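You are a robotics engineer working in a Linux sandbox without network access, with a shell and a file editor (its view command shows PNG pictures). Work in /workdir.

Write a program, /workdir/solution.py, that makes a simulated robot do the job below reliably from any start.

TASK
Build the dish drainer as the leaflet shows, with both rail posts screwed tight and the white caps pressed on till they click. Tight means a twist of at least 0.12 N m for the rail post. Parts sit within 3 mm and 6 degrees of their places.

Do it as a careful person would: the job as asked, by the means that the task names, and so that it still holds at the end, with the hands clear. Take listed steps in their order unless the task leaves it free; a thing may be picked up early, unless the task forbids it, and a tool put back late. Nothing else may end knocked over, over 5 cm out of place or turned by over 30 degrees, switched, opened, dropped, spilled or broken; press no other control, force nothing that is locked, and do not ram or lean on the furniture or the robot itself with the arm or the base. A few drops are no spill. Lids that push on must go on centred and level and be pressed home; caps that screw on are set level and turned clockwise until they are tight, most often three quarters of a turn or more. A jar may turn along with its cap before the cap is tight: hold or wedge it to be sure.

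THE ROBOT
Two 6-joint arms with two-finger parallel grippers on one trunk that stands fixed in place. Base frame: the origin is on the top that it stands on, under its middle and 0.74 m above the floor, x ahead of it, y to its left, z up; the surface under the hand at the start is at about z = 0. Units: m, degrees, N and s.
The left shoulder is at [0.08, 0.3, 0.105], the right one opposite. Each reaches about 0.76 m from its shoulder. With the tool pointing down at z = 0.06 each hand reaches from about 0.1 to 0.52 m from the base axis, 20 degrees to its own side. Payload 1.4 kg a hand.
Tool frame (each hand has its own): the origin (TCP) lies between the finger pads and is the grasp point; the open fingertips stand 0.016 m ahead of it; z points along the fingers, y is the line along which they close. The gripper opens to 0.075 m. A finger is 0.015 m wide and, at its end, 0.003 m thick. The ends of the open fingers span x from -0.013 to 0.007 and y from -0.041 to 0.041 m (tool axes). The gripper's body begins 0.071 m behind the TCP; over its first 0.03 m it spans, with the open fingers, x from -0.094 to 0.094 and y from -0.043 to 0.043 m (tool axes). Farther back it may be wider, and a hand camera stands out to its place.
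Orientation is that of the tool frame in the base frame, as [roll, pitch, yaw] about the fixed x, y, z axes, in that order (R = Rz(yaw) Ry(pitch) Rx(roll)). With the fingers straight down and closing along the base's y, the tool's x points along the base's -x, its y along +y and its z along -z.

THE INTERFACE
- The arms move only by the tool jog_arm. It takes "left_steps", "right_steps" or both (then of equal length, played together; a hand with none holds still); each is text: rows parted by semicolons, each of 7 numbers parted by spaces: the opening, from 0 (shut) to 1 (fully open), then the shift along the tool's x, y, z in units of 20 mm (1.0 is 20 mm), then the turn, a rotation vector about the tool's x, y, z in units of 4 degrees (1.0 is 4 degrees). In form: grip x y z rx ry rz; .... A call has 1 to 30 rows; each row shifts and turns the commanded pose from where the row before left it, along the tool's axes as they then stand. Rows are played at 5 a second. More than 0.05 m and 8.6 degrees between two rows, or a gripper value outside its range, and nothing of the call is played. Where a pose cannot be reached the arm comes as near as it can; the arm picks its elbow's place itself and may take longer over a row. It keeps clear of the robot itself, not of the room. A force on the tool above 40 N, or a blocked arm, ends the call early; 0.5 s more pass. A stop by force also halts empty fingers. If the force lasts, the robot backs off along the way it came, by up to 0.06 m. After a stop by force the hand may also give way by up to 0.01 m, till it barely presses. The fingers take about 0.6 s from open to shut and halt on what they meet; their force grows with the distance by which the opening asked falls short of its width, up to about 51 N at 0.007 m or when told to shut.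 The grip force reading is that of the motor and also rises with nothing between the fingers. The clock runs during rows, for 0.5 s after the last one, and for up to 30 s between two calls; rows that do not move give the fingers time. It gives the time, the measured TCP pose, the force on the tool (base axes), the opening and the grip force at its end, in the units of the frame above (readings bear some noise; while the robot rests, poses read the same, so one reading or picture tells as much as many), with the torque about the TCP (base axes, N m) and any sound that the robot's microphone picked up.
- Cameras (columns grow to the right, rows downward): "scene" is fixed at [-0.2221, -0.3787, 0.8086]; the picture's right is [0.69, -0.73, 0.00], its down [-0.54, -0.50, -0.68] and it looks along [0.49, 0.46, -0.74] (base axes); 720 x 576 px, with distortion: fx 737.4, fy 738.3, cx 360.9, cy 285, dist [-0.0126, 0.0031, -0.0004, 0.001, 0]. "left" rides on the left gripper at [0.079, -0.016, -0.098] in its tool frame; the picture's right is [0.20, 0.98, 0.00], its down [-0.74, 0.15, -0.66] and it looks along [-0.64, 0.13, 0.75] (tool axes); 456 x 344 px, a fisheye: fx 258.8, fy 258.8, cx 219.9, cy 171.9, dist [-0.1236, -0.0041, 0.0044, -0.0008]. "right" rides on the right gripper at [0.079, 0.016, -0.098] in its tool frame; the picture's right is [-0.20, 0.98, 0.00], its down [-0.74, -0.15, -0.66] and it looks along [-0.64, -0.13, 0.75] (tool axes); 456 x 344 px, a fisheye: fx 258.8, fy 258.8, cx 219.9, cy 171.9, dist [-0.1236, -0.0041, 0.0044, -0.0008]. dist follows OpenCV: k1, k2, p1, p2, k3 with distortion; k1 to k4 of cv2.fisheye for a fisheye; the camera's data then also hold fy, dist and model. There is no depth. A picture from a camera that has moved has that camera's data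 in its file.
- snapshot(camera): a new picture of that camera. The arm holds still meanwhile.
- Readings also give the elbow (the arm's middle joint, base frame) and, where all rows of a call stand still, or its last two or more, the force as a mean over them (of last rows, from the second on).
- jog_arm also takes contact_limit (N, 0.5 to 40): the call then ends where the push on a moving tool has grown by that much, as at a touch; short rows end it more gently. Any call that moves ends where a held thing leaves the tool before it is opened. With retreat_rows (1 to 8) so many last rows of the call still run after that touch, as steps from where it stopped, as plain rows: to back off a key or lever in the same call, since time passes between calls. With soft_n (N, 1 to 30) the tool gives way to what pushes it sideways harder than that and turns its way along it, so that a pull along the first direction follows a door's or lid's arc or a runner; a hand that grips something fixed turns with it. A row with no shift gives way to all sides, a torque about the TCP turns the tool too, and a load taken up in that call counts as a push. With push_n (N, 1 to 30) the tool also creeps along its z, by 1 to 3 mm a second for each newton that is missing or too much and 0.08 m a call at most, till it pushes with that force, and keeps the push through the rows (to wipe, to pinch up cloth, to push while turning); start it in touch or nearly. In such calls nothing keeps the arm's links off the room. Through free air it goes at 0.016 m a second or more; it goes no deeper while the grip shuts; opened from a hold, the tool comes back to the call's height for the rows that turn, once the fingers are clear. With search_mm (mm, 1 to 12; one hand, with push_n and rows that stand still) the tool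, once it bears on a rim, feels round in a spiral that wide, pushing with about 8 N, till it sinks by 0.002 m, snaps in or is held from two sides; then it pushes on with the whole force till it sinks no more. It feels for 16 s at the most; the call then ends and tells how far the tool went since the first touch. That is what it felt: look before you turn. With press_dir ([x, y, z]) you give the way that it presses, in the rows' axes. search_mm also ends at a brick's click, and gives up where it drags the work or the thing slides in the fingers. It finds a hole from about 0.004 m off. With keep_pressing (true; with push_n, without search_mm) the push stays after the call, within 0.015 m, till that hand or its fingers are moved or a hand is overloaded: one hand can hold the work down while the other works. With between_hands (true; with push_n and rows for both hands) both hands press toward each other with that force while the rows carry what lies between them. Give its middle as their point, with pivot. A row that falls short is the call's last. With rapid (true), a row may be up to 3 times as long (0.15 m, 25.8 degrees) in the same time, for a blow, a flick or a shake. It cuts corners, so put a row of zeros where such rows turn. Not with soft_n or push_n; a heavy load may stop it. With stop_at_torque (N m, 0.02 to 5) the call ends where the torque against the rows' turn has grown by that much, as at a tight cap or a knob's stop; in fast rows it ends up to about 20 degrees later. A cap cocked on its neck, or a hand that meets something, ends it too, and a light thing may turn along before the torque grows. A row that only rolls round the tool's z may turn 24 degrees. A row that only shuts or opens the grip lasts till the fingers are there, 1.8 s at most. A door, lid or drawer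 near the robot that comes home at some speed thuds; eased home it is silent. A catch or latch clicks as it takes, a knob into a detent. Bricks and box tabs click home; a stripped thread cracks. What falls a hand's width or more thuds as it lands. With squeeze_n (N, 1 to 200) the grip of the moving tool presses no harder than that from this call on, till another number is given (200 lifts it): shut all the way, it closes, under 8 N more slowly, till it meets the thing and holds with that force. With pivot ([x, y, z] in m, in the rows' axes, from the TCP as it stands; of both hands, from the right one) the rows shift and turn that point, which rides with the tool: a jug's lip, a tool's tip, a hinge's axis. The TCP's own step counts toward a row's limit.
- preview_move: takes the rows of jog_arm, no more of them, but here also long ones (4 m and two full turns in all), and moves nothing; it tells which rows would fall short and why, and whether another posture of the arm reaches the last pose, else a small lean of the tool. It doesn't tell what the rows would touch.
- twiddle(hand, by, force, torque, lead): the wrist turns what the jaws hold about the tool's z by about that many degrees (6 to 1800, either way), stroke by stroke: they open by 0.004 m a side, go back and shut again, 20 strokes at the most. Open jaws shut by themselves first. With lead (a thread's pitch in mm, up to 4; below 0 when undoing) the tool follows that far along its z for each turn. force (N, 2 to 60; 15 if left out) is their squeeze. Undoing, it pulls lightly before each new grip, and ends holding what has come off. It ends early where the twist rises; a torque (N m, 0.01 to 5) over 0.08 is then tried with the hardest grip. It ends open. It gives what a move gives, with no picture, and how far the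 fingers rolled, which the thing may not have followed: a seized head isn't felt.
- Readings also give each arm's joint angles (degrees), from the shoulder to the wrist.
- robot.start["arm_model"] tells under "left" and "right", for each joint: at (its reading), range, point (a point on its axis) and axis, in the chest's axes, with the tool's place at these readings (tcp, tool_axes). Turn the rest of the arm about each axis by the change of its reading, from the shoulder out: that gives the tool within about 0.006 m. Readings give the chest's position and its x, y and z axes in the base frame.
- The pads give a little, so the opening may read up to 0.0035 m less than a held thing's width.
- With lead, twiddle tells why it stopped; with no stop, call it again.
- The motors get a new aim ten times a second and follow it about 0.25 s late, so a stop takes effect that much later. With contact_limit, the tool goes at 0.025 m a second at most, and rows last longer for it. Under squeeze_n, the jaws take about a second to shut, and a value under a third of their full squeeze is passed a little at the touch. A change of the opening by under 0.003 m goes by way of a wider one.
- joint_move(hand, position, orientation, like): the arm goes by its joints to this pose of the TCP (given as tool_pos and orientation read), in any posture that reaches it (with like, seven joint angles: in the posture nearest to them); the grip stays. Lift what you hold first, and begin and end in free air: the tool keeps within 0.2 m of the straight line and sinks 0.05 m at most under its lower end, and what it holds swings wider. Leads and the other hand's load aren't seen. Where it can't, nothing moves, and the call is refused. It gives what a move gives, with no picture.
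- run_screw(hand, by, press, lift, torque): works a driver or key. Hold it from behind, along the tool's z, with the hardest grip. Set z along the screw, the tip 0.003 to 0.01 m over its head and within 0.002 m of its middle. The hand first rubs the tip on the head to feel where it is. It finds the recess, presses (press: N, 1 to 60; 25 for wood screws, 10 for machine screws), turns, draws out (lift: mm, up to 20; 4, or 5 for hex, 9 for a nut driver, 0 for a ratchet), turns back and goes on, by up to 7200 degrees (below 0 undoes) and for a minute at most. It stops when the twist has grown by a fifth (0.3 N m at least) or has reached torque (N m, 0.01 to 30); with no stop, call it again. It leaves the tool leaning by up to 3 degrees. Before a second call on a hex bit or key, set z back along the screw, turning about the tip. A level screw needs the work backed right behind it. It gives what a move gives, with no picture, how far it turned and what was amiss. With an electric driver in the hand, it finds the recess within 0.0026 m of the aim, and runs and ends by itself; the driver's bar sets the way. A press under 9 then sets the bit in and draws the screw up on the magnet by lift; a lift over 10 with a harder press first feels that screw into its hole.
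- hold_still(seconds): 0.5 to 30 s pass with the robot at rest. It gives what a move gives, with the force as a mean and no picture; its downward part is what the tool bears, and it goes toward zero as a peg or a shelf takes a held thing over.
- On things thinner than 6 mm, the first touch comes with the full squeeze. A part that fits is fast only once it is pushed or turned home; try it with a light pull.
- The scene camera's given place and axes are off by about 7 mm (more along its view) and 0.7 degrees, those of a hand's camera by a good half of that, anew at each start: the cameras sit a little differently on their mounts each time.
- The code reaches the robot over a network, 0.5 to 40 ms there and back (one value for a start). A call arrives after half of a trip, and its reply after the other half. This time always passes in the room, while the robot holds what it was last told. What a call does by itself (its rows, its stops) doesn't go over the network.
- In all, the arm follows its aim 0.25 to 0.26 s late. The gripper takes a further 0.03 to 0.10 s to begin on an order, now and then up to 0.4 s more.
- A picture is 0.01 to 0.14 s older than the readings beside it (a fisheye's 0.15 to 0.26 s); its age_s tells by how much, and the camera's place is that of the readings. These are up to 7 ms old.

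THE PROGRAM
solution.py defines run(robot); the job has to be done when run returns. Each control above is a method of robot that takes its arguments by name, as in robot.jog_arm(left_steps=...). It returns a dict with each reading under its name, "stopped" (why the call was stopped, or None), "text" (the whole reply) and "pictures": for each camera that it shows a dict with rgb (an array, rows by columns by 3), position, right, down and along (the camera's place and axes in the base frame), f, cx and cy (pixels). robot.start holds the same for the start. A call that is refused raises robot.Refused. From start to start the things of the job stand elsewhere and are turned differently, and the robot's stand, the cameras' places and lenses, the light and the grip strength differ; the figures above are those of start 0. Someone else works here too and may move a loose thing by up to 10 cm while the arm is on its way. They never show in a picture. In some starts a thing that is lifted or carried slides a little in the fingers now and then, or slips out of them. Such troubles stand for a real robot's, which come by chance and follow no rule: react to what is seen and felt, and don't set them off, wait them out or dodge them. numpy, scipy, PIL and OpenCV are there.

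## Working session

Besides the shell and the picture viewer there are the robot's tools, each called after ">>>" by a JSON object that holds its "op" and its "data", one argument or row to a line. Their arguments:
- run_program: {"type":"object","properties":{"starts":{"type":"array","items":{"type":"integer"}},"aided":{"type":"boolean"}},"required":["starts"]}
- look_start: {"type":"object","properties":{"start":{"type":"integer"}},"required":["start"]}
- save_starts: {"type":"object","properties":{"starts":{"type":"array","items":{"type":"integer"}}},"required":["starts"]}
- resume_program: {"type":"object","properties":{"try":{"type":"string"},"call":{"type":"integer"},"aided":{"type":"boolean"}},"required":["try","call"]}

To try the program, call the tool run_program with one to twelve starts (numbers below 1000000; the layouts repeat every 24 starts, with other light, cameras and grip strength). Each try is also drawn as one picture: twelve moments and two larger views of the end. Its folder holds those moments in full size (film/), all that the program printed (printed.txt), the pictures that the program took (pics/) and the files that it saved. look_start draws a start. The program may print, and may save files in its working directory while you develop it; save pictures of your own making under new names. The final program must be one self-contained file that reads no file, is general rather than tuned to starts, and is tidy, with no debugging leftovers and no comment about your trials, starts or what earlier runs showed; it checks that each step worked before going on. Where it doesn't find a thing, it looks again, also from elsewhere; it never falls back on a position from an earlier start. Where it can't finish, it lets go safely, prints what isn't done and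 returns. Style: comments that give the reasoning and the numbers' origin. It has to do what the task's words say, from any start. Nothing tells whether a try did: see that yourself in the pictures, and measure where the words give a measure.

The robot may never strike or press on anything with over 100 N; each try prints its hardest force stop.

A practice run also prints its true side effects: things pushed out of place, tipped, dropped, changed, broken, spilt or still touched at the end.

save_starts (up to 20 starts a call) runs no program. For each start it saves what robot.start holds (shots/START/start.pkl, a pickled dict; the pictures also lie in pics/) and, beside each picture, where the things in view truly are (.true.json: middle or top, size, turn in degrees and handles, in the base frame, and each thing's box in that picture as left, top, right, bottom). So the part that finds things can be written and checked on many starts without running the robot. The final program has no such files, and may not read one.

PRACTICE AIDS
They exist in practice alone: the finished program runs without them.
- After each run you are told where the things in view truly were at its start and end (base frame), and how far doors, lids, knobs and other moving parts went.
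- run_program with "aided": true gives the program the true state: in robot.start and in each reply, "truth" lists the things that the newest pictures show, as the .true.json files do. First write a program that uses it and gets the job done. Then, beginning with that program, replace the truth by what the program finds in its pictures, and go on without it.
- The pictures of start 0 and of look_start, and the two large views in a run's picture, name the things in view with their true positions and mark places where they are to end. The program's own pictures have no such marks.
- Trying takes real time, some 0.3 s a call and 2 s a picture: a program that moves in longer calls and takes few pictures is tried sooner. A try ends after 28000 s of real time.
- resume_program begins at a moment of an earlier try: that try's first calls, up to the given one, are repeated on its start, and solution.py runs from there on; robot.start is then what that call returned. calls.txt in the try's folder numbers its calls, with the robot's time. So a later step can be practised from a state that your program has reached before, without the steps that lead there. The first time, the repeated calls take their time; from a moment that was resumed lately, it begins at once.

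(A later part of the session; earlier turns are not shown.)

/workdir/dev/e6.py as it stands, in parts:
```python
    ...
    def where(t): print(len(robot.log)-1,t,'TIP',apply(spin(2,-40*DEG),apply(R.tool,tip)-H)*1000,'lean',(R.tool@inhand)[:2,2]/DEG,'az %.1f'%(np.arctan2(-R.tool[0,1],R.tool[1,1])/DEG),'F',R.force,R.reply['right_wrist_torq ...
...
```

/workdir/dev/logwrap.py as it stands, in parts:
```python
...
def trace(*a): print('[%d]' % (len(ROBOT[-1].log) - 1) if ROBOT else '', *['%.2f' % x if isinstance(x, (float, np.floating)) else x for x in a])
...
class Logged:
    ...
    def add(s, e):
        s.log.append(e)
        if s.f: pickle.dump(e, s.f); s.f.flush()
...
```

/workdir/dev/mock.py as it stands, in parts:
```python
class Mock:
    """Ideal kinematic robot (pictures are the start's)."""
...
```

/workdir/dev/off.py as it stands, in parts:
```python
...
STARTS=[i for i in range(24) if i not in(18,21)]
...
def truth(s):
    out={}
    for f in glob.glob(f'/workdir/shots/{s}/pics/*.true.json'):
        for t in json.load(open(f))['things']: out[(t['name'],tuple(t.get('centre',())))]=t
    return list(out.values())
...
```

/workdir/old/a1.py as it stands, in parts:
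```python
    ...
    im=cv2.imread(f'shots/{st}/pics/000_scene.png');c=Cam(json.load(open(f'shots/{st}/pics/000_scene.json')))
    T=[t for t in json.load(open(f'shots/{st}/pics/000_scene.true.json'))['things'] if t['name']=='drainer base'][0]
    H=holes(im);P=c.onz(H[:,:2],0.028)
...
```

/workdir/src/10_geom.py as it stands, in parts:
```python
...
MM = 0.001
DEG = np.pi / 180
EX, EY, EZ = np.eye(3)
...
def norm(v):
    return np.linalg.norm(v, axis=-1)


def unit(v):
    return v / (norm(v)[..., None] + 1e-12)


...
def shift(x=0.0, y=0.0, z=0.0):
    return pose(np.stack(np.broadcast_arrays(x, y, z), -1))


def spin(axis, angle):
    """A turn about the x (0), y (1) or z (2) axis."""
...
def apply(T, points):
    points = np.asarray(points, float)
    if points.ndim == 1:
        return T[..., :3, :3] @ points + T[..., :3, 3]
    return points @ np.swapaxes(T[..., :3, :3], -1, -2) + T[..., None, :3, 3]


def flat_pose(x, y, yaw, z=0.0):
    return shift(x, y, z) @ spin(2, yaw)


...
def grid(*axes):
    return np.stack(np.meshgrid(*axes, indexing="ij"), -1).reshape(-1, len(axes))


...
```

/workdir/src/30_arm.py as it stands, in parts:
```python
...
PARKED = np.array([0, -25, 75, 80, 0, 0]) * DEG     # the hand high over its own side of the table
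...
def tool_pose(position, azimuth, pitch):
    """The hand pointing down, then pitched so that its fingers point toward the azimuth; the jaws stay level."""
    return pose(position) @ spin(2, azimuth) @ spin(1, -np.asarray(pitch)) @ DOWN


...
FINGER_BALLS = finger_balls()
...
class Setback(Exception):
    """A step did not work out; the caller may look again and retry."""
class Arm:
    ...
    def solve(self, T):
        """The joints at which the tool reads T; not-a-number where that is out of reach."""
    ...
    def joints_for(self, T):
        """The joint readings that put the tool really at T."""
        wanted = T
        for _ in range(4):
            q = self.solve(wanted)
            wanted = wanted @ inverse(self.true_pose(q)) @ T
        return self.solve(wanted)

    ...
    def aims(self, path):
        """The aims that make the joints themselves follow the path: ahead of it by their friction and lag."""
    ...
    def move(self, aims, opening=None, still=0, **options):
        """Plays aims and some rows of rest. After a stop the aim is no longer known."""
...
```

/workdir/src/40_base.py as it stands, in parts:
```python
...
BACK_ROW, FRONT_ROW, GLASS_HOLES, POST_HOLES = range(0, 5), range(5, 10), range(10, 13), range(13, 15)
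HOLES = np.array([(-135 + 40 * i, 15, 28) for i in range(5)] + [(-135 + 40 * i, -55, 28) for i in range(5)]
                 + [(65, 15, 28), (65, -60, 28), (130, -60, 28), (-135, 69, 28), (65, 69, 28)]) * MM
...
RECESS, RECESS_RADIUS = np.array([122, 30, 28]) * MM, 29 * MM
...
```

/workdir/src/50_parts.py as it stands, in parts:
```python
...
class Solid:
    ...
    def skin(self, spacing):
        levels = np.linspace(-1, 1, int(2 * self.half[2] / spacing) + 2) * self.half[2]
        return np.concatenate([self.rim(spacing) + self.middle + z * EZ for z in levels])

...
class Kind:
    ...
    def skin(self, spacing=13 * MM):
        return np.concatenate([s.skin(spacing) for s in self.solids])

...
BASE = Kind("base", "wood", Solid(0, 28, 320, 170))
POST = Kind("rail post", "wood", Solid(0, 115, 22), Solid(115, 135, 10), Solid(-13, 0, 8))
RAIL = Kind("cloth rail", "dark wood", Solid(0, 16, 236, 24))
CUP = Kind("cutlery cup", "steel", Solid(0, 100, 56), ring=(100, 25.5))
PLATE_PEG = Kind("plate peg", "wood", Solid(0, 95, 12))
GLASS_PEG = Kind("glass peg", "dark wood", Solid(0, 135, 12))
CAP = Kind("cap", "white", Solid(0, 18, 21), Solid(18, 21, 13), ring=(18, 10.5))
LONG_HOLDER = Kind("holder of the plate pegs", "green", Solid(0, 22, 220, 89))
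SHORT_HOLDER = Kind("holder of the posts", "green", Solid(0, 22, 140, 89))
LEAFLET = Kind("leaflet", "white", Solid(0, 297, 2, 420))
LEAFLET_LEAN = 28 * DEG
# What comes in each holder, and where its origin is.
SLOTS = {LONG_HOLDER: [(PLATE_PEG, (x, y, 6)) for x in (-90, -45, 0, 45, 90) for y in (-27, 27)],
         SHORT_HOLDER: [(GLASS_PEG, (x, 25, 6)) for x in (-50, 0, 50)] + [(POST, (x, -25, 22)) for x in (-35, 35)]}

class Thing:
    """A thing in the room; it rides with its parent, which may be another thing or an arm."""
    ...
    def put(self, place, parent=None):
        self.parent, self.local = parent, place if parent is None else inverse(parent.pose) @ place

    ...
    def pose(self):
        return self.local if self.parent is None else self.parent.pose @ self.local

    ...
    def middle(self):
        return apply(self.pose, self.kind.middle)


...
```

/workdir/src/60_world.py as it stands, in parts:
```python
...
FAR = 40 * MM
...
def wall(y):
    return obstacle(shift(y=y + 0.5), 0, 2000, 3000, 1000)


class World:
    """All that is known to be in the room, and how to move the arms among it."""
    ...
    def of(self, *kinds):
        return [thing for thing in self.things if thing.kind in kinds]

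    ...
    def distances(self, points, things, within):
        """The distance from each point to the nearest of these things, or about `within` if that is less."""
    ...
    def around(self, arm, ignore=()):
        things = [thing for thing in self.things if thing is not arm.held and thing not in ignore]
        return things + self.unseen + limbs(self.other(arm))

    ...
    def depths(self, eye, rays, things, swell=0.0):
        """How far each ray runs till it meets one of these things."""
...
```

View /workdir/v/m.png

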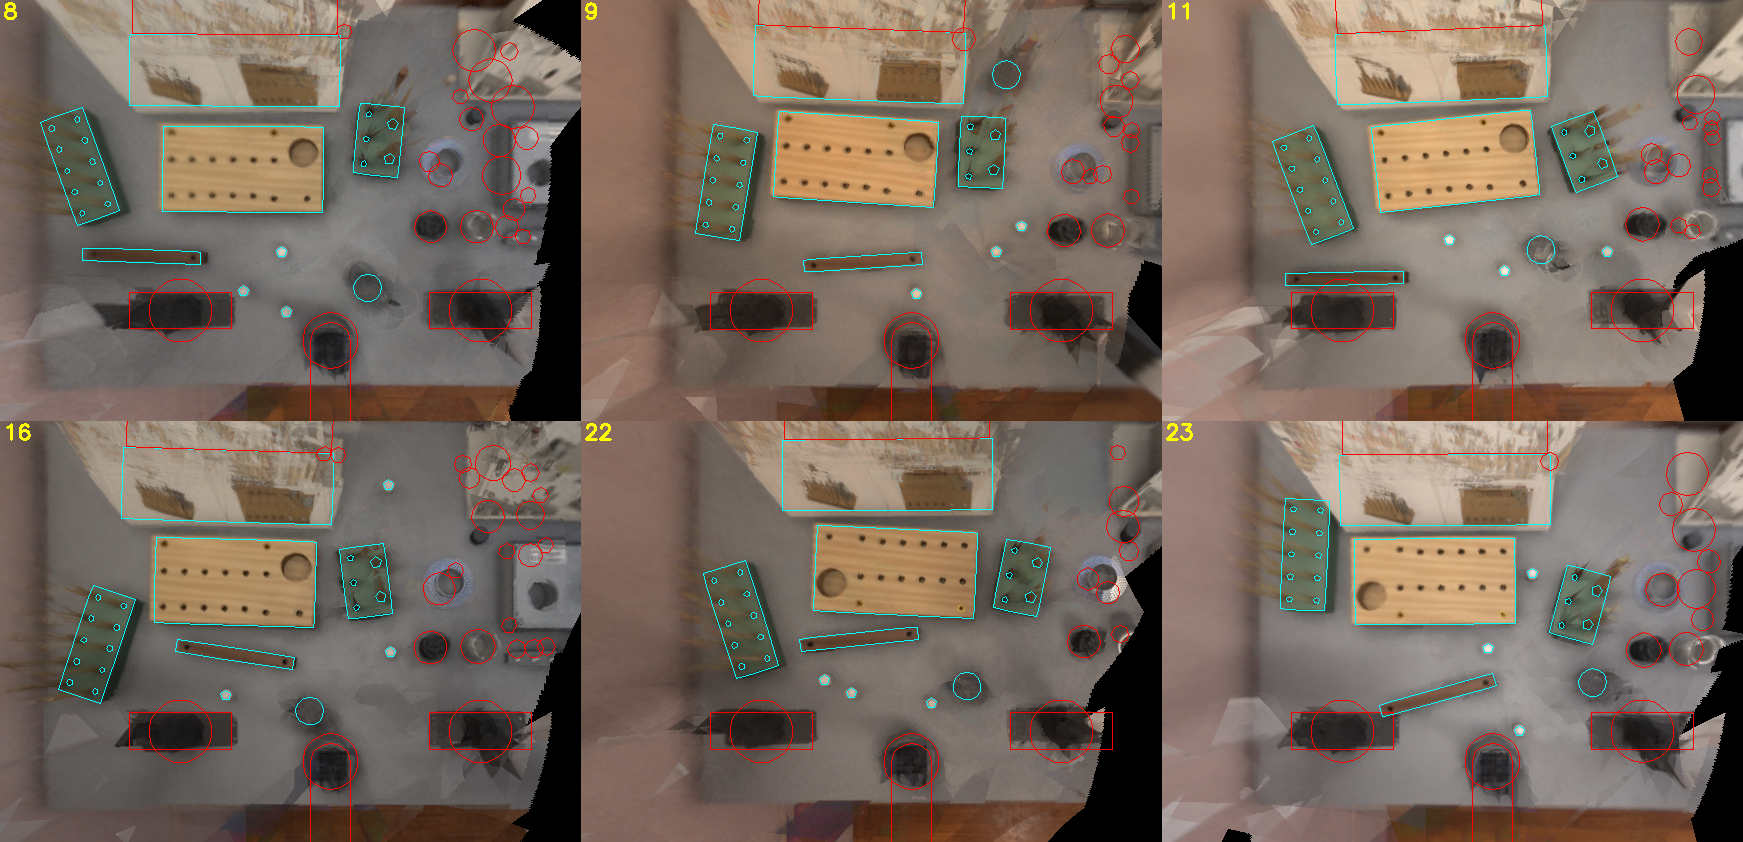

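```bash
cd /workdir && cat > src/80_plan.py <<'E'


# ---------------------------------------------------------------- choosing grasps

PAD = np.array([-1, 0, 8]) * MM                                 # the middle of the pads' ends, in tool axes
FINGERTIPS = np.array([(7, 0, 16), (-5, 0, 16), (-56, 0, -43)]) * MM
PLAY = 19 * MM          # how much wider than a part the jaws open; the cup leaves no more
HOVER = 50 * MM         # from this far above a grasp the fingers are clear of the part
# Where a part may be gripped (x and z in mm), best first.
GRIPS = {POST: [(0, 97), (0, 85), (0, 70)], CUP: [(0, 86), (0, 76)], CAP: [(0, 10)],
         PLATE_PEG: [(0, 80), (0, 66)], GLASS_PEG: [(0, 119), (0, 104), (0, 88)],
         RAIL: [(x, 10) for x in (0, -25, 25, -50, 50, -75, 75)]}
# The lean with which a part is offered to its hole, and the axis of that lean.
LEANS = {POST: (1, 12 * DEG), PLATE_PEG: (1, 12 * DEG), GLASS_PEG: (1, 12 * DEG), CAP: (1, 12 * DEG),
         CUP: (1, 6 * DEG), RAIL: (0, 10 * DEG)}
GOOD, RELAY_COST = 5.0, 3.0     # a cost that needs no bettering, and the cost of setting a part down on the way


def grip_width(kind):
    return 2 * kind.half[1]


def grasps(kind):
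    """Tool poses in the part's frame, and their costs. A hand that points down presses best."""
    rank, pitch = grid(np.arange(len(GRIPS[kind])), np.arange(-30, 90 + 50 * (kind is CAP), 8) * DEG).T
    x, z = np.array(GRIPS[kind])[rank.astype(int)].T * MM
    return tool_pose(np.stack([x, 0 * x, z], -1), 0, pitch) @ pose(-PAD), 0.25 * rank + 2 * (pitch - 15 * DEG) ** 2


def twins(kind, place):
    """All the poses in which a part looks the same."""
    turns = spin(2, np.arange(0, 360, 12 if kind.round else 180) * DEG)
    if kind in (PLATE_PEG, GLASS_PEG) and place[2, 2] < 0.8:
        turns = np.r_[turns, shift(z=kind.high) @ spin(1, np.pi) @ turns]
    return place @ turns


def leaning(kind, share):
    """A lean about the middle of the part's lower end."""
    axis, angle = LEANS[kind]
    return shift(z=kind.low) @ spin(axis, share * angle) @ shift(z=-kind.low)


class Site(Thing):
    """A place for a part; depth is how far it goes into, or over, what it stands on."""

    def __init__(self, kind, place, parent=None, depth=0.0, final=False):
        super().__init__(kind, place, parent)
        self.depth, self.final = depth, final


class Planner:
    """Finds an arm and a grasp that suit both where a part is and where it goes."""

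    def __init__(self, world):
        self.world = world

    def strain(self, arm, tools, opening, ignore=()):
        """A cost for each tool pose that grows as room and joint travel run out; infinite where they have."""
        q = arm.joints_for(tools)
        room, cost = arm.room(q), np.full(len(tools), np.inf)
        able = room > 2.5 * DEG
        if able.any():
            gaps = self.world.gaps(arm, q[able], opening, ignore)
            gaps[:, :-2 * len(FINGER_BALLS)] -= 6 * MM     # only the fingers' place is known to a millimetre or two
            least = gaps.min(1)
            cost[able] = (np.where(least > MM, 10 * np.exp(-least / (3 * MM)), np.inf) + 0.03 * np.exp(-gaps / 0.01).sum(1)
                          + 4 * np.exp(-room[able] / (4 * DEG)) + 0.8 * q[able, 4] ** 2 + 0.1 * q[able, 5] ** 2)
        return cost

    def stances(self, arm, part, site, holds):
        """For each grasp the best way to take the part (site is the part) or to set it down at a site.

        Gives the costs, the part's poses, and the sides (1 or -1) toward which it has room to lean.
        """
        kind, places = part.kind, twins(part.kind, site.pose)
        hold, turn = grid(np.arange(len(holds)), np.arange(len(places))).T
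        tools, width = places[turn] @ holds[hold], grip_width(kind)
        floor = apply(site.pose, kind.skin())[:, 2].min()
        low = np.maximum(floor + 8 * MM - apply(tools, FINGERTIPS)[..., 2].min(1), 0)
        cost = np.where((np.abs(tools[:, 2, 1]) < 0.2) & (tools[:, 2, 2] < 0) & (low < 16 * MM)
                        & (arm.room(arm.solve(tools)) > -5 * DEG), 0, np.inf)
        ignore, side = [] if site is part else [part], np.ones(len(tools))

        def strain(poses, opening, ignore):
            costs, live = cost.copy(), np.isfinite(cost)
            if live.any():
                costs[live] = np.maximum(cost[live], self.strain(arm, poses[live], opening, ignore))
            return costs

        top = HOVER if site is part else max(site.depth + 10 * MM, 30 * MM)
        for rise in (top + 0 * low, low, (low + top) / 2):
            cost = strain(shift(z=rise) @ tools, width + PLAY, ignore)
        cost = strain(shift(z=low) @ tools, width, [part])
        if site is not part and site.final and kind is POST:
            cost = strain(shift(z=5 * MM) @ places[turn] @ spin(2, -FIRST_TURN) @ holds[hold], width + PLAY, ignore)
        if site is not part and site.depth:
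            others, both = [t for t in self.world.around(arm, ignore) if t.kind is not BASE and t is not site.parent], []
            for way in (1, -1):
                leant = shift(z=site.depth + 6 * MM) @ places @ leaning(kind, way)
                free = self.world.distances(apply(leant, kind.skin()), others, FAR).min(1) > 3 * MM
                both.append(np.where(free[turn], strain(leant[turn] @ holds[hold], width, ignore), np.inf))
            cost, side = np.min(both, 0), 1 - 2 * np.argmin(both, 0)
        # The camera should see the part from just above the place.
        spot = apply(site.pose, kind.middle)
        rays = (shift(z=top) @ tools @ arm.mount)[:, :3, 3] - spot
        cost = cost + 1.5 * (self.world.depths(spot, unit(rays), self.world.around(arm, [part]), 4 * MM) < norm(rays))
        best = cost.reshape(len(holds), -1).argmin(1) + np.arange(len(holds)) * len(places)
        return cost[best], places[turn[best]], side[best]

    def relays(self, part):
        """Places where a part can be left to be taken anew: free holes of the base, or free spots of the table."""
        world, kind, base = self.world, part.kind, self.world.of(BASE)[0]
        if kind in (POST, PLATE_PEG, GLASS_PEG):
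            drop = 0 if kind is POST else PEG_DEPTH
            sites = [Site(kind, base.pose @ pose(hole - drop * EZ), base, drop - kind.low) for hole in HOLES[:13]]
        else:
            spots = grid(np.arange(0.08, 0.3, 0.03), np.arange(-0.2, 0.25, 0.03), np.arange(0, 3 - 2.9 * kind.round, 0.39))
            sites = [Site(kind, flat_pose(*spot)) for spot in spots]
        others = [thing for thing in world.things if thing not in (part, world.table, sites[0].parent)]
        gaps = world.distances(apply(np.array([site.pose for site in sites]), kind.skin()), others, FAR).min(1)
        sites = [site for site, gap in zip(sites, gaps) if gap > 15 * MM and norm(site.middle - part.middle) > 0.01]
        return [sites[k] for k in world.random.permutation(len(sites))]

    def plan(self, parts, goal):
        """The first carry that brings one of the parts nearer to the goal: (part, arm, its pose to grasp it by, grasp, site)."""
        holds, liking = grasps(goal.kind)
        arms, offers, starts = self.world.arms, [], {}
        ends = {arm: liking + self.stances(arm, parts[0], goal, holds)[0] for arm in arms}

        def offer(part, arm, site, onward):
            costs, places, _ = starts[part, arm]
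            k = (costs + onward).argmin()
            offers.append(((costs + onward)[k], (part, arm, places[k], holds[k], site)))

        def best():
            return min(offers, key=lambda each: each[0])

        for part in parts:
            for arm in arms:
                starts[part, arm] = self.stances(arm, part, part, holds)
                offer(part, arm, goal, ends[arm])
            if best()[0] < GOOD:
                break
        if best()[0] > GOOD + RELAY_COST:
            part = min(starts, key=lambda key: (starts[key][0] + liking).min())[0]
            for count, site in enumerate(self.relays(part)[:60]):
                there = {arm: self.stances(arm, part, site, holds)[0] for arm in arms}
                rest = RELAY_COST + min((there[arm] + ends[arm]).min() for arm in arms)
                for arm in arms:
                    offer(part, arm, site, liking + there[arm] + rest)
                if best()[0] < GOOD + RELAY_COST + 0.5 * count:
                    break
        self.cost = best()[0]
        if np.isinf(best()[0]):
            trace('no plan', [round(float(s[0].min()), 1) for s in starts.values()], [round(float(e.min()), 1) for e in ends.values()])
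            raise Setback(f"no grasp brings the {goal.kind.name} to its place")
        return best()[1]
E
cat >> src/50_parts.py <<'E'
E
python3 - <<'E'
p='/workdir/src/50_parts.py';s=open(p).read()
s=s.replace("LEAFLET_LEAN = 28 * DEG\n","""LEAFLET_LEAN = 28 * DEG
PEG_DEPTH, CUP_DEPTH, CAP_DEPTH = 18 * MM, 14 * MM, 14 * MM
FIRST_TURN = 45 * DEG
""")
open(p,'w').write(s)
E
cat > dev/mw.py <<'E'
exec(open('/workdir/dev/mock.py').read())
CAPS={1:[(120,71),(33,109),(532,-104)],2:[(100,114),(435,-173),(375,-265)],6:[(137,-120),(70,42),(451,-153)],9:[(185,-169),(102,-8),(235,-220)],13:[(205,-135),(12,-195),(31,-78)],17:[(151,50),(206,-24),(211,146)],19:[(105,83),(140,206),(242,-226)],8:[(181,95),(60,86),(103,172)],11:[(183,-230),(207,86),(145,-25)],16:[(134,211),(555,-115),(220,-119)],22:[(157,170),(131,117),(110,-44)],23:[(380,-77),(230,12),(66,-51)],0:[(175,50),(120,-10),(210,-130)]}
def mock_world(s):
    robot=Mock(s);w=World(robot);tr=truth(s)
    for a in w.arms: a.move(a.aims(np.linspace(a.q,PARKED,11)[1:]))
    P=lambda t,z=0:flat_pose(*t['centre'][:2],t['yaw']*DEG,z);get=lambda n:[t for t in tr if t['name']==n]
    base=w.add(Thing(BASE,P(get('drainer base')[0])));w.add(Thing(RAIL,P(get('cloth rail')[0])));w.add(Thing(CUP,P(get('cutlery cup')[0])))
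    for kind,name in((LONG_HOLDER,'plate peg'),(SHORT_HOLDER,'glass peg')):
        ts=get(name);yaw=(ts[0]['yaw']+90)*DEG if ts else 0;c=apply(spin(2,-yaw),np.array([t['centre'] for t in ts] or [(.33,base.pose[1,3]-.25,0)]))
        o=(c[:,0].min()+.09,c[:,1].min()+.027) if kind is LONG_HOLDER else (c[:,0].min()+.05,c[0,1]-.025)
        T=spin(2,yaw)@shift(*o) if s!=20 or kind is LONG_HOLDER else flat_pose(.3,-.233,0)
        h=w.add(Thing(kind,T));w.things+=[Thing(k,T@pose(np.array(at)*MM),h) for k,at in SLOTS[kind]]
    for x,y in CAPS.get(s,[]): w.add(Thing(CAP,shift(x*MM,y*MM)))
    x=apply(base.pose,BASE.skin())[:,0].max()+.015
    w.add(Thing(LEAFLET,shift(x,base.pose[1,3]+{13:-.08,23:-.03,2:-.05,17:.04,19:.04}.get(s,0))@spin(1,LEAFLET_LEAN)))
    w.unseen=[wall(max(.44,.02+max(apply(t.pose,t.kind.skin())[:,1].max() for t in w.things if t.kind.colour)))]
    return w,base
def goals(w,base):
    B=base.pose;far=lambda ks:sorted(ks,key=lambda k:-apply(B,HOLES[k])[0])
    for k in sorted(POST_HOLES,key=lambda k:-apply(B,HOLES[k])[1]): yield Site(POST,B@pose(HOLES[k]),base,.013,True)
    yield Site(RAIL,B@pose(HOLES[13:].mean(0)+.115*EZ),base,.02,True)
    yield Site(CUP,B@pose(RECESS-CUP_DEPTH*EZ),base,CUP_DEPTH,True)
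    for row in(BACK_ROW,FRONT_ROW):
        for k in sorted(row,key=lambda k:apply(B,HOLES[k])[1]): yield Site(PLATE_PEG,B@pose(HOLES[k]-PEG_DEPTH*EZ),base,PEG_DEPTH,True)
    for k in far(GLASS_HOLES): yield Site(GLASS_PEG,B@pose(HOLES[k]-PEG_DEPTH*EZ),base,PEG_DEPTH,True)
    for g in sorted(w.of(GLASS_PEG),key=lambda g:-g.pose[0,3]): yield Site(CAP,g.pose@shift(z=.135-CAP_DEPTH),g,CAP_DEPTH,True)
def plan_all(s):
    w,base=mock_world(s);pl=Planner(w);o=[];t=time.time()
    for g in goals(w,base):
        parts=sorted([p for p in w.of(g.kind) if not p.fitted],key=lambda p:norm(p.middle[:2]-[.15,.05]))
        txt=g.kind.name.split()[-1][:2] if g.kind not in(PLATE_PEG,GLASS_PEG) else g.kind.name[0]
        for leg in range(3*bool(parts)):
            try: part,arm,place,hold,site=pl.plan(parts,g)
            except Setback: txt+=':FAIL';part,site=parts[0],g
            else: txt+=':%s%d/%.0f'%(arm.side[0].upper(),round(np.arctan2(hold[0,2],-hold[2,2])/DEG),pl.cost)
            part.put(site.pose,site.parent);parts=[part]
            if site is g: part.fitted=True;break
        o.append(txt)
    print(s,*o,'%.0fs'%(time.time()-t),flush=True)
E
cat > /tmp/b.py <<'E'
exec(open('/workdir/dev/off.py').read());exec(open('/workdir/dev/mw.py').read())
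for s in (STARTS[int(sys.argv[1])::2] if len(sys.argv)==2 else map(int,sys.argv[2:])): plan_all(s)
E
export OMP_NUM_THREADS=1; (python3 /tmp/b.py 0 > /tmp/b0.txt 2>&1 & python3 /tmp/b.py 1 > /tmp/b1.txt 2>&1; wait); cat /tmp/b0.txt /tmp/b1.txt | sed 's/ p:/ /g'
```

```text
0 po:L42/2 po:R26/1 ra:L42/3 cu:R18/1 L34/1 L34/1 L42/2 L34/1 L42/2 L18/1 L50/2 L18/1 L50/2 L50/2 g:R26/1 g:R26/1 g:R18/1 ca:R26/3 ca:L18/3 ca:R18/3 6s
2 po:L34/1 po:R34/1 ra:L42/4 cu:R18/1 L34/1 L34/1 L34/1 L34/1 L50/2 L42/2 L26/1 L42/2 L10/1 L18/1 g:L26/1 g:R26/1 g:R18/1 ca:L18/3 ca:R18/3 ca:R18/3 6s
4 po:R58/2 po:R26/1 ra:R42/2 cu:R18/1 L34/2 L34/2 L34/2 L34/1 L34/1 L18/1 L18/1 L18/1 L18/1 L18/1 g:R26/1 g:R18/1 g:R18/1 ca ca ca 5s
6 po:L34/1 po:R26/1 ra:L-30/4 cu:R18/1 L34/1 L34/1 L34/1 L50/2 L50/2 L18/1 L50/2 L18/1 L50/3 L50/3 g:L26/1 g:R18/1 g:R18/1 ca:L18/3 ca:R34/4 ca:R-22/5 6s
8 po:L34/1 po:L42/1 ra:L34/4 cu:R26/1 L34/1 L34/1 L34/1 L34/1 L34/1 L18/1 L26/1 L18/1 L34/2 L42/2 g:L26/1 g:R26/1 g:R26/1 ca:L18/3 ca:L34/4 ca:L18/3 6s
10 po:L26/1 po:L26/1 ra:L-30/8 cu:R34/1 L34/1 L34/1 L34/1 L34/1 L42/2 L18/1 L42/2 L18/1 L50/2 L58/2 g:L26/1 g:L18/1 g:L26/1 ca ca ca 5s
12 po:L42/2 po:R26/1 ra:R42/3 cu:R18/1 L34/1 L34/1 L34/1 L42/2 L34/1 L50/2 L42/2 L18/1 L42/2 L26/1 g:R26/1 g:R18/1 g:R18/1 ca ca ca 5s
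14 po:R50/2 po:R26/1 ra:L-30/5 cu:R18/1 R66/3 L34/2 L34/1 L34/1 L34/1 L18/1 L18/1 L18/1 L18/1 L18/1 g:R26/1 g:R18/1 g:R18/1 ca ca ca 5s
16 po:L26/1 po:L34/1 ra:L-30/6 cu:R26/1 L34/1 L34/1 L34/1 L34/1 L34/2 L26/1 L18/1 L34/1 L34/2 L42/2 g:L26/1 g:L26/1 g:L26/1 ca:R42/4 ca:L18/3 ca:R26/3 5s
19 po:L50/2 po:R34/1 ra:L34/2 cu:R18/1 L34/1 L34/1 L34/2 L34/1 L42/2 L18/1 L42/2 L18/1 L50/2 L58/3 g:R26/1 g:R18/1 g:R26/1 ca:L18/3 ca:R18/3 ca:R18/3 6s
22 po:R26/1 po:R18/1 ra:R26/2 cu:L26/1 L34/4 L42/3 L-6/5 L-14/3 L42/3 L42/2 L34/2 L26/2 L34/2 L42/2 g:L42/1 g:L50/2 g:R42/2 ca:L18/3 ca:L18/3 ca:R26/3 5s
1 po:L26/1 po:L34/1 ra:L-30/5 cu:R34/1 L34/1 L34/1 L34/1 L42/2 L34/1 L42/2 L50/2 L18/1 L50/2 L58/2 g:L26/1 g:L26/1 g:L26/1 ca:L18/3 ca:R18/4 ca:R34/3 6s
3 po:L34/1 po:R34/2 ra:L-30/4 cu:R18/1 L34/1 L26/2 L34/1 L34/1 L34/1 L42/2 L42/2 L42/2 L34/1 L18/1 g:L26/1 g:R26/1 g:R18/1 ca ca ca 5s
5 po:L42/2 po:R34/1 ra:L42/3 cu:R18/1 L34/1 L34/1 L34/1 L42/2 L34/1 L50/2 L18/1 L42/2 L42/1 L18/1 g:L26/1 g:R18/1 g:R26/1 ca ca ca 5s
7 po:L42/2 po:R34/1 ra:R42/3 cu:R18/1 L34/2 L34/2 L26/4 L34/1 L34/1 L42/2 L34/2 L42/2 L26/1 L18/1 g:R26/1 g:R26/1 g:R18/1 ca ca ca 5s
9 po:L42/1 po:R34/1 ra:R42/3 cu:R26/1 L34/1 L34/2 L34/1 L34/1 L42/2 L50/2 L18/1 L42/2 L2/1 L18/1 g:R26/1 g:R26/1 g:R18/1 ca:R42/4 ca:R18/3 ca:R18/3 6s
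 no plan [inf, inf] [1.0, 1.7]
11 po:R58/2 po:R26/1 ra:FAIL cu:R18/1 L34/1 L34/1 L34/2 L34/1 L34/1 L18/1 L18/1 L42/1 L18/1 L42/2 g:R26/1 g:R18/1 g:R18/1 ca:L18/3 ca:R18/3 ca:R18/3 9s
13 po:R26/1 po:R18/1 ra:R26/1 cu:L10/1 L-14/3 L-14/2 L-6/2 L2/3 L-6/2 L26/1 L18/1 L18/1 L18/1 L18/1 g:L34/1 g:L42/1 g:R34/2 ca:L26/3 ca:L-22/6 ca:L42/7 5s
15 po:L42/2 po:R34/1 ra:L34/2 cu:R18/1 L34/2 L34/2 L34/1 L42/2 L34/1 L10/1 L34/4 L50/2 L50/2 L50/2 g:R26/1 g:R18/1 g:R26/1 ca ca ca 5s
 no plan [inf, inf] [1.1, 1.5]
17 po:R58/2 po:R26/1 ra:FAIL cu:R18/1 L26/2 L34/2 L34/2 L34/1 L26/2 L18/1 L18/1 L18/1 L18/1 L18/1 g:R26/1 g:R18/1 g:R26/1 ca:L18/3 ca:R18/3 ca:L18/3 9s
20 po:R50/2 po:R18/1 ra:R34/1 cu:R18/1 L34/1 L34/1 L34/1 L34/1 L42/2 L2/1 L18/1 L18/1 L18/1 L18/1 g:R26/1 g:R18/1 g:R18/1 ca ca ca 5s
23 po:L34/1 po:R18/1 ra:R34/1 cu:L42/2 L42/2 L42/3 L50/3 L-14/3 L42/4 L26/1 L42/2 L18/1 L42/3 L50/3 g:L26/1 g:L34/1 g:L42/4 ca:L42/4 ca:L34/4 ca:L-22/5 4s
```

```bash
cd /workdir && ls src dev && wc -l src/* && cat build.sh
```

```text
dev:
e1.py
e2.py
e3.py
e4.py
e5.py
e6.py
e7.py
fing.py
h.py
logwrap.py
mock.py
mw.py
off.py
s1.py
sv.py
v8.pkl

src:
10_geom.py
20_view.py
30_arm.py
40_base.py
50_parts.py
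60_world.py
70_find.py
75_survey.py
80_plan.py
   88 src/10_geom.py
  148 src/20_view.py
  260 src/30_arm.py
  149 src/40_base.py
  140 src/50_parts.py
  155 src/60_world.py
  194 src/70_find.py
   78 src/75_survey.py
  158 src/80_plan.py
 1370 total
#!/bin/sh
cd /workdir; if [ -n "$1" ]; then cat src/*.py dev/logwrap.py "$@" > solution.py; else cat src/*.py > solution.py; fi; python3 -m py_compile solution.py
```

```bash
cd /workdir && cat src/00* src/10_geom.py src/20_view.py 2>/dev/null
```

```text
import cv2
import numpy as np
from scipy.ndimage import distance_transform_edt, map_coordinates
from scipy.sparse.csgraph import dijkstra
from scipy.spatial.transform import Rotation

MM = 0.001
DEG = np.pi / 180
EX, EY, EZ = np.eye(3)


# ---------------------------------------------------------------- geometry
# Poses are 4 x 4 matrices; every helper also takes stacks of them.

def norm(v):
    return np.linalg.norm(v, axis=-1)


def unit(v):
    return v / (norm(v)[..., None] + 1e-12)


def wrap(angle):
    return (angle + np.pi) % (2 * np.pi) - np.pi


def pose(position=(0, 0, 0), turn=np.eye(3)):
    position, turn = np.asarray(position, float), np.asarray(turn, float)
    T = np.zeros(np.broadcast_shapes(position.shape[:-1], turn.shape[:-2]) + (4, 4))
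    T[..., :3, :3], T[..., :3, 3], T[..., 3, 3] = turn, position, 1
    return T


def shift(x=0.0, y=0.0, z=0.0):
    return pose(np.stack(np.broadcast_arrays(x, y, z), -1))


def spin(axis, angle):
    """A turn about the x (0), y (1) or z (2) axis."""
    i, j = (axis + 1) % 3, (axis + 2) % 3
    T = np.tile(np.eye(4), np.shape(angle) + (1, 1))
    T[..., i, i] = T[..., j, j] = np.cos(angle)
    T[..., j, i] = np.sin(angle)
    T[..., i, j] = -T[..., j, i]
    return T


def nudge(v):
    """The pose of six numbers: a shift, then a rotation vector."""
    return pose(v[:3], cv2.Rodrigues(np.array(v[3:6], float))[0])


def turn_of(T):
    return Rotation.from_matrix(T[..., :3, :3]).as_rotvec()


def inverse(T):
    back = np.swapaxes(T[..., :3, :3], -1, -2)
    return pose(-(back @ T[..., :3, 3:])[..., 0], back)


def apply(T, points):
    points = np.asarray(points, float)
    if points.ndim == 1:
        return T[..., :3, :3] @ points + T[..., :3, 3]
    return points @ np.swapaxes(T[..., :3, :3], -1, -2) + T[..., None, :3, 3]


def flat_pose(x, y, yaw, z=0.0):
    return shift(x, y, z) @ spin(2, yaw)


def yaw_of(T):
    return np.arctan2(T[..., 1, 0], T[..., 0, 0])


def circle(radius, count, z=0.0):
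    a = np.arange(count) * 2 * np.pi / count
    return np.stack([radius * np.cos(a), radius * np.sin(a), np.full(count, z)], -1)


def grid(*axes):
    return np.stack(np.meshgrid(*axes, indexing="ij"), -1).reshape(-1, len(axes))


def jacobian(function, x, step=1e-6):
    value = function(x)
    return value, np.stack([(function(x + step * e) - value) / step for e in np.eye(len(x))], -1)


# ---------------------------------------------------------------- pictures

EDGE_NOISE = 0.5    # px; edges scatter by 0.1 to 0.2 px, but neighbouring ones err together


class View:
    """A picture with its lens and the camera's pose (x right, y down, z along the view)."""

    def __init__(self, picture):
        self.rgb = np.asarray(picture["rgb"], np.float32)
        self.focal = np.array([picture["f"], picture.get("fy", picture["f"])])
        self.centre = np.array([picture["cx"], picture["cy"]])
        self.fisheye = picture.get("model") == "fisheye"
        self.dist = np.asarray(picture.get("dist", np.zeros(5)), float)
        axes = np.array([picture["right"], picture["down"], picture["along"]], float).T
        self.pose = pose(picture["position"], Rotation.from_matrix(axes).as_matrix())
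        self.size = np.array(self.rgb.shape[1::-1])
        self.smooth = cv2.GaussianBlur(self.rgb, (0, 0), 0.7)
        self.arm = None
        # Where the room shows: off the border and, for a fisheye, inside its image circle.
        self.open = np.zeros(self.rgb.shape[:2], np.uint8)
        self.open[3:-3, 3:-3] = 1
        if self.fisheye:
            rows, columns = np.indices(self.open.shape)
            self.open[np.hypot(columns - self.centre[0], rows - self.centre[1]) > 0.89 * self.focal[0]] = 0

    @property
    def eye(self):
        return self.pose[:3, 3]

    def lens(self, points):
        """Pixels of points given in the camera's axes."""
        k = self.dist
        if self.fisheye:
            r = np.hypot(points[..., 0], points[..., 1]) + 1e-12
            t = np.minimum(np.arctan2(r, points[..., 2]), 1.5)
            s = t * t
            scale = t * (1 + s * (k[0] + s * (k[1] + s * (k[2] + s * k[3])))) / r
            return self.centre + self.focal * points[..., :2] * scale[..., None]
        depth = np.maximum(points[..., 2], 0.05)
        x, y = points[..., 0] / depth, points[..., 1] / depth
        s = np.minimum(x * x + y * y, 1.5)
        g = 1 + s * (k[0] + s * (k[1] + s * k[4]))
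        return self.centre + self.focal * np.stack([x * g + 2 * k[2] * x * y + k[3] * (s + 2 * x * x),
                                                    y * g + 2 * k[3] * x * y + k[2] * (s + 2 * y * y)], -1)

    def project(self, points):
        return self.lens((np.asarray(points) - self.eye) @ self.pose[:3, :3])

    def shows(self, pixels):
        at = np.clip(np.round(pixels), 0, self.size - 1).astype(int)
        return self.open[at[..., 1], at[..., 0]] > 0

    def rays(self, pixels):
        """Unit directions, in base axes, of pixels."""
        m = (np.asarray(pixels, float) - self.centre) / self.focal
        if self.fisheye:
            angles = np.linspace(0, 1.5, 1500)
            radii = (self.lens(np.stack([np.sin(angles), 0 * angles, np.cos(angles)], -1)) - self.centre) / self.focal
            t = np.interp(norm(m), radii[:, 0], angles)[..., None]
            d = np.concatenate([unit(m) * np.sin(t), np.cos(t)], -1)
        else:
            d = np.concatenate([m, np.ones_like(m[..., :1])], -1)
            for _ in range(6):
                d[..., :2] += m - (self.lens(d) - self.centre) / self.focal
        return unit(d) @ self.pose[:3, :3].T

    def on_level(self, pixels, z):
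        """Where the rays of these pixels come down to the height z."""
        d = self.rays(pixels)
        return self.eye + d * ((z - self.eye[2]) / np.minimum(d[..., 2], -1e-3))[..., None]


def sample(image, pixels):
    """Bilinear values of an image at pixels; a last axis of channels is kept."""
    at = [pixels[..., 1], pixels[..., 0]]
    if image.ndim == 2:
        return map_coordinates(image, at, order=1, mode="nearest")
    return np.stack([map_coordinates(image[..., c], at, order=1, mode="nearest") for c in range(image.shape[2])], -1)


def edge_normals(view, points, tangents, outward):
    """Pixels of outline points, and the picture's unit normals that point off the thing."""
    pixels = view.project(points)
    along = unit(view.project(points + 1e-4 * tangents) - pixels)
    normals = np.stack([along[..., 1], -along[..., 0]], -1)
    side = ((view.project(points + 1e-4 * outward) - pixels) * normals).sum(-1)
    return pixels, normals * np.where(side < 0, -1, 1)[..., None]


def find_edges(view, pixels, normals, reach, likeness):
    """The offset along each normal of the best colour edge near by, and a weight from 0 to 1 for it.

    likeness is an image that is high on the thing; only edges at which it falls outward count.
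    """
    steps = np.arange(-reach - 1.5, reach + 1.51, 0.5)
    line = pixels[:, None] + steps[:, None] * normals[:, None]
    colour = sample(view.smooth, line)
    slope = norm(colour[:, 2:] - colour[:, :-2])
    before, peak, after = slope[:, :-2], slope[:, 1:-1], slope[:, 2:]
    steps, line = steps[2:-2], line[:, 2:-2]
    merit = np.where((peak >= before) & (peak > after) & (peak > 3), peak / (peak + 15), 0)
    if likeness is not None:
        fall = sample(likeness, line - 2 * normals[:, None]) - sample(likeness, line + 2 * normals[:, None])
        merit = merit * np.clip(fall / 0.15, 0, 1)
    rows, best = np.arange(len(pixels)), (merit * np.exp(-(steps / reach) ** 2)).argmax(1)
    before, peak, after = before[rows, best], peak[rows, best], after[rows, best]
    offset = steps[best] + np.clip(0.25 * (after - before) / np.maximum(2 * peak - before - after, 1e-6), -0.5, 0.5)
    return offset, merit[rows, best]


def fit_edges(view, outline, spread, likeness, reaches=(5, 3, 2, 1.5), start=None, usable=None):
    """Fits the numbers x of outline(x) -> (points, tangents, outward) to the picture's edges.

    spread is how far each number may be from zero. Gives x, what the edges alone tell about x
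    (an information matrix), and for each usable outline point whether an edge confirms it.
    """
    x = np.zeros(len(spread)) if start is None else np.array(start, float)
    prior = np.diag(np.asarray(spread, float) ** -2)
    for reach in reaches:
        points, tangents, outward = outline(x)
        pixels, normals = edge_normals(view, points, tangents, outward)
        seen = view.shows(pixels) if usable is None else view.shows(pixels) & usable(points)
        offset, merit = find_edges(view, pixels, normals, reach, likeness)
        edges, merit = pixels + offset[:, None] * normals, merit * seen
        miss, J = jacobian(lambda y: ((view.project(outline(y)[0]) - edges) * normals).sum(1), x)
        step = np.zeros(len(x))
        for width in (reach, 0.5 * reach, 0.25 * reach, 0.25 * reach):
            weight = merit / (1 + ((miss + J @ step) / width) ** 2) ** 2 / EDGE_NOISE ** 2
            information = J.T @ (weight[:, None] * J)
            step = -np.linalg.solve(information + prior, J.T @ (weight * miss) + prior @ x)
        x = x + step
    return x, information, ((np.abs(miss + J @ step) < 1.0) & (merit > 0.15))[seen]


def contrast(view, outline, shifts, likeness, usable=None):
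    """For each shift of an outline, how clearly the thing is inside it and something else outside."""
    points, tangents, outward = outline
    normals = edge_normals(view, points, tangents, outward)[1]
    pixels = view.project(points + shifts[:, None])
    if likeness is None:
        fall = norm(sample(view.smooth, pixels - 1.5 * normals) - sample(view.smooth, pixels + 1.5 * normals)) / 80
    else:
        fall = sample(likeness, pixels - 2 * normals) - sample(likeness, pixels + 2 * normals)
    seen = view.shows(pixels) if usable is None else view.shows(pixels) & usable(points)
    return (np.clip(fall, -0.3, 0.6) * seen).sum(1)
```

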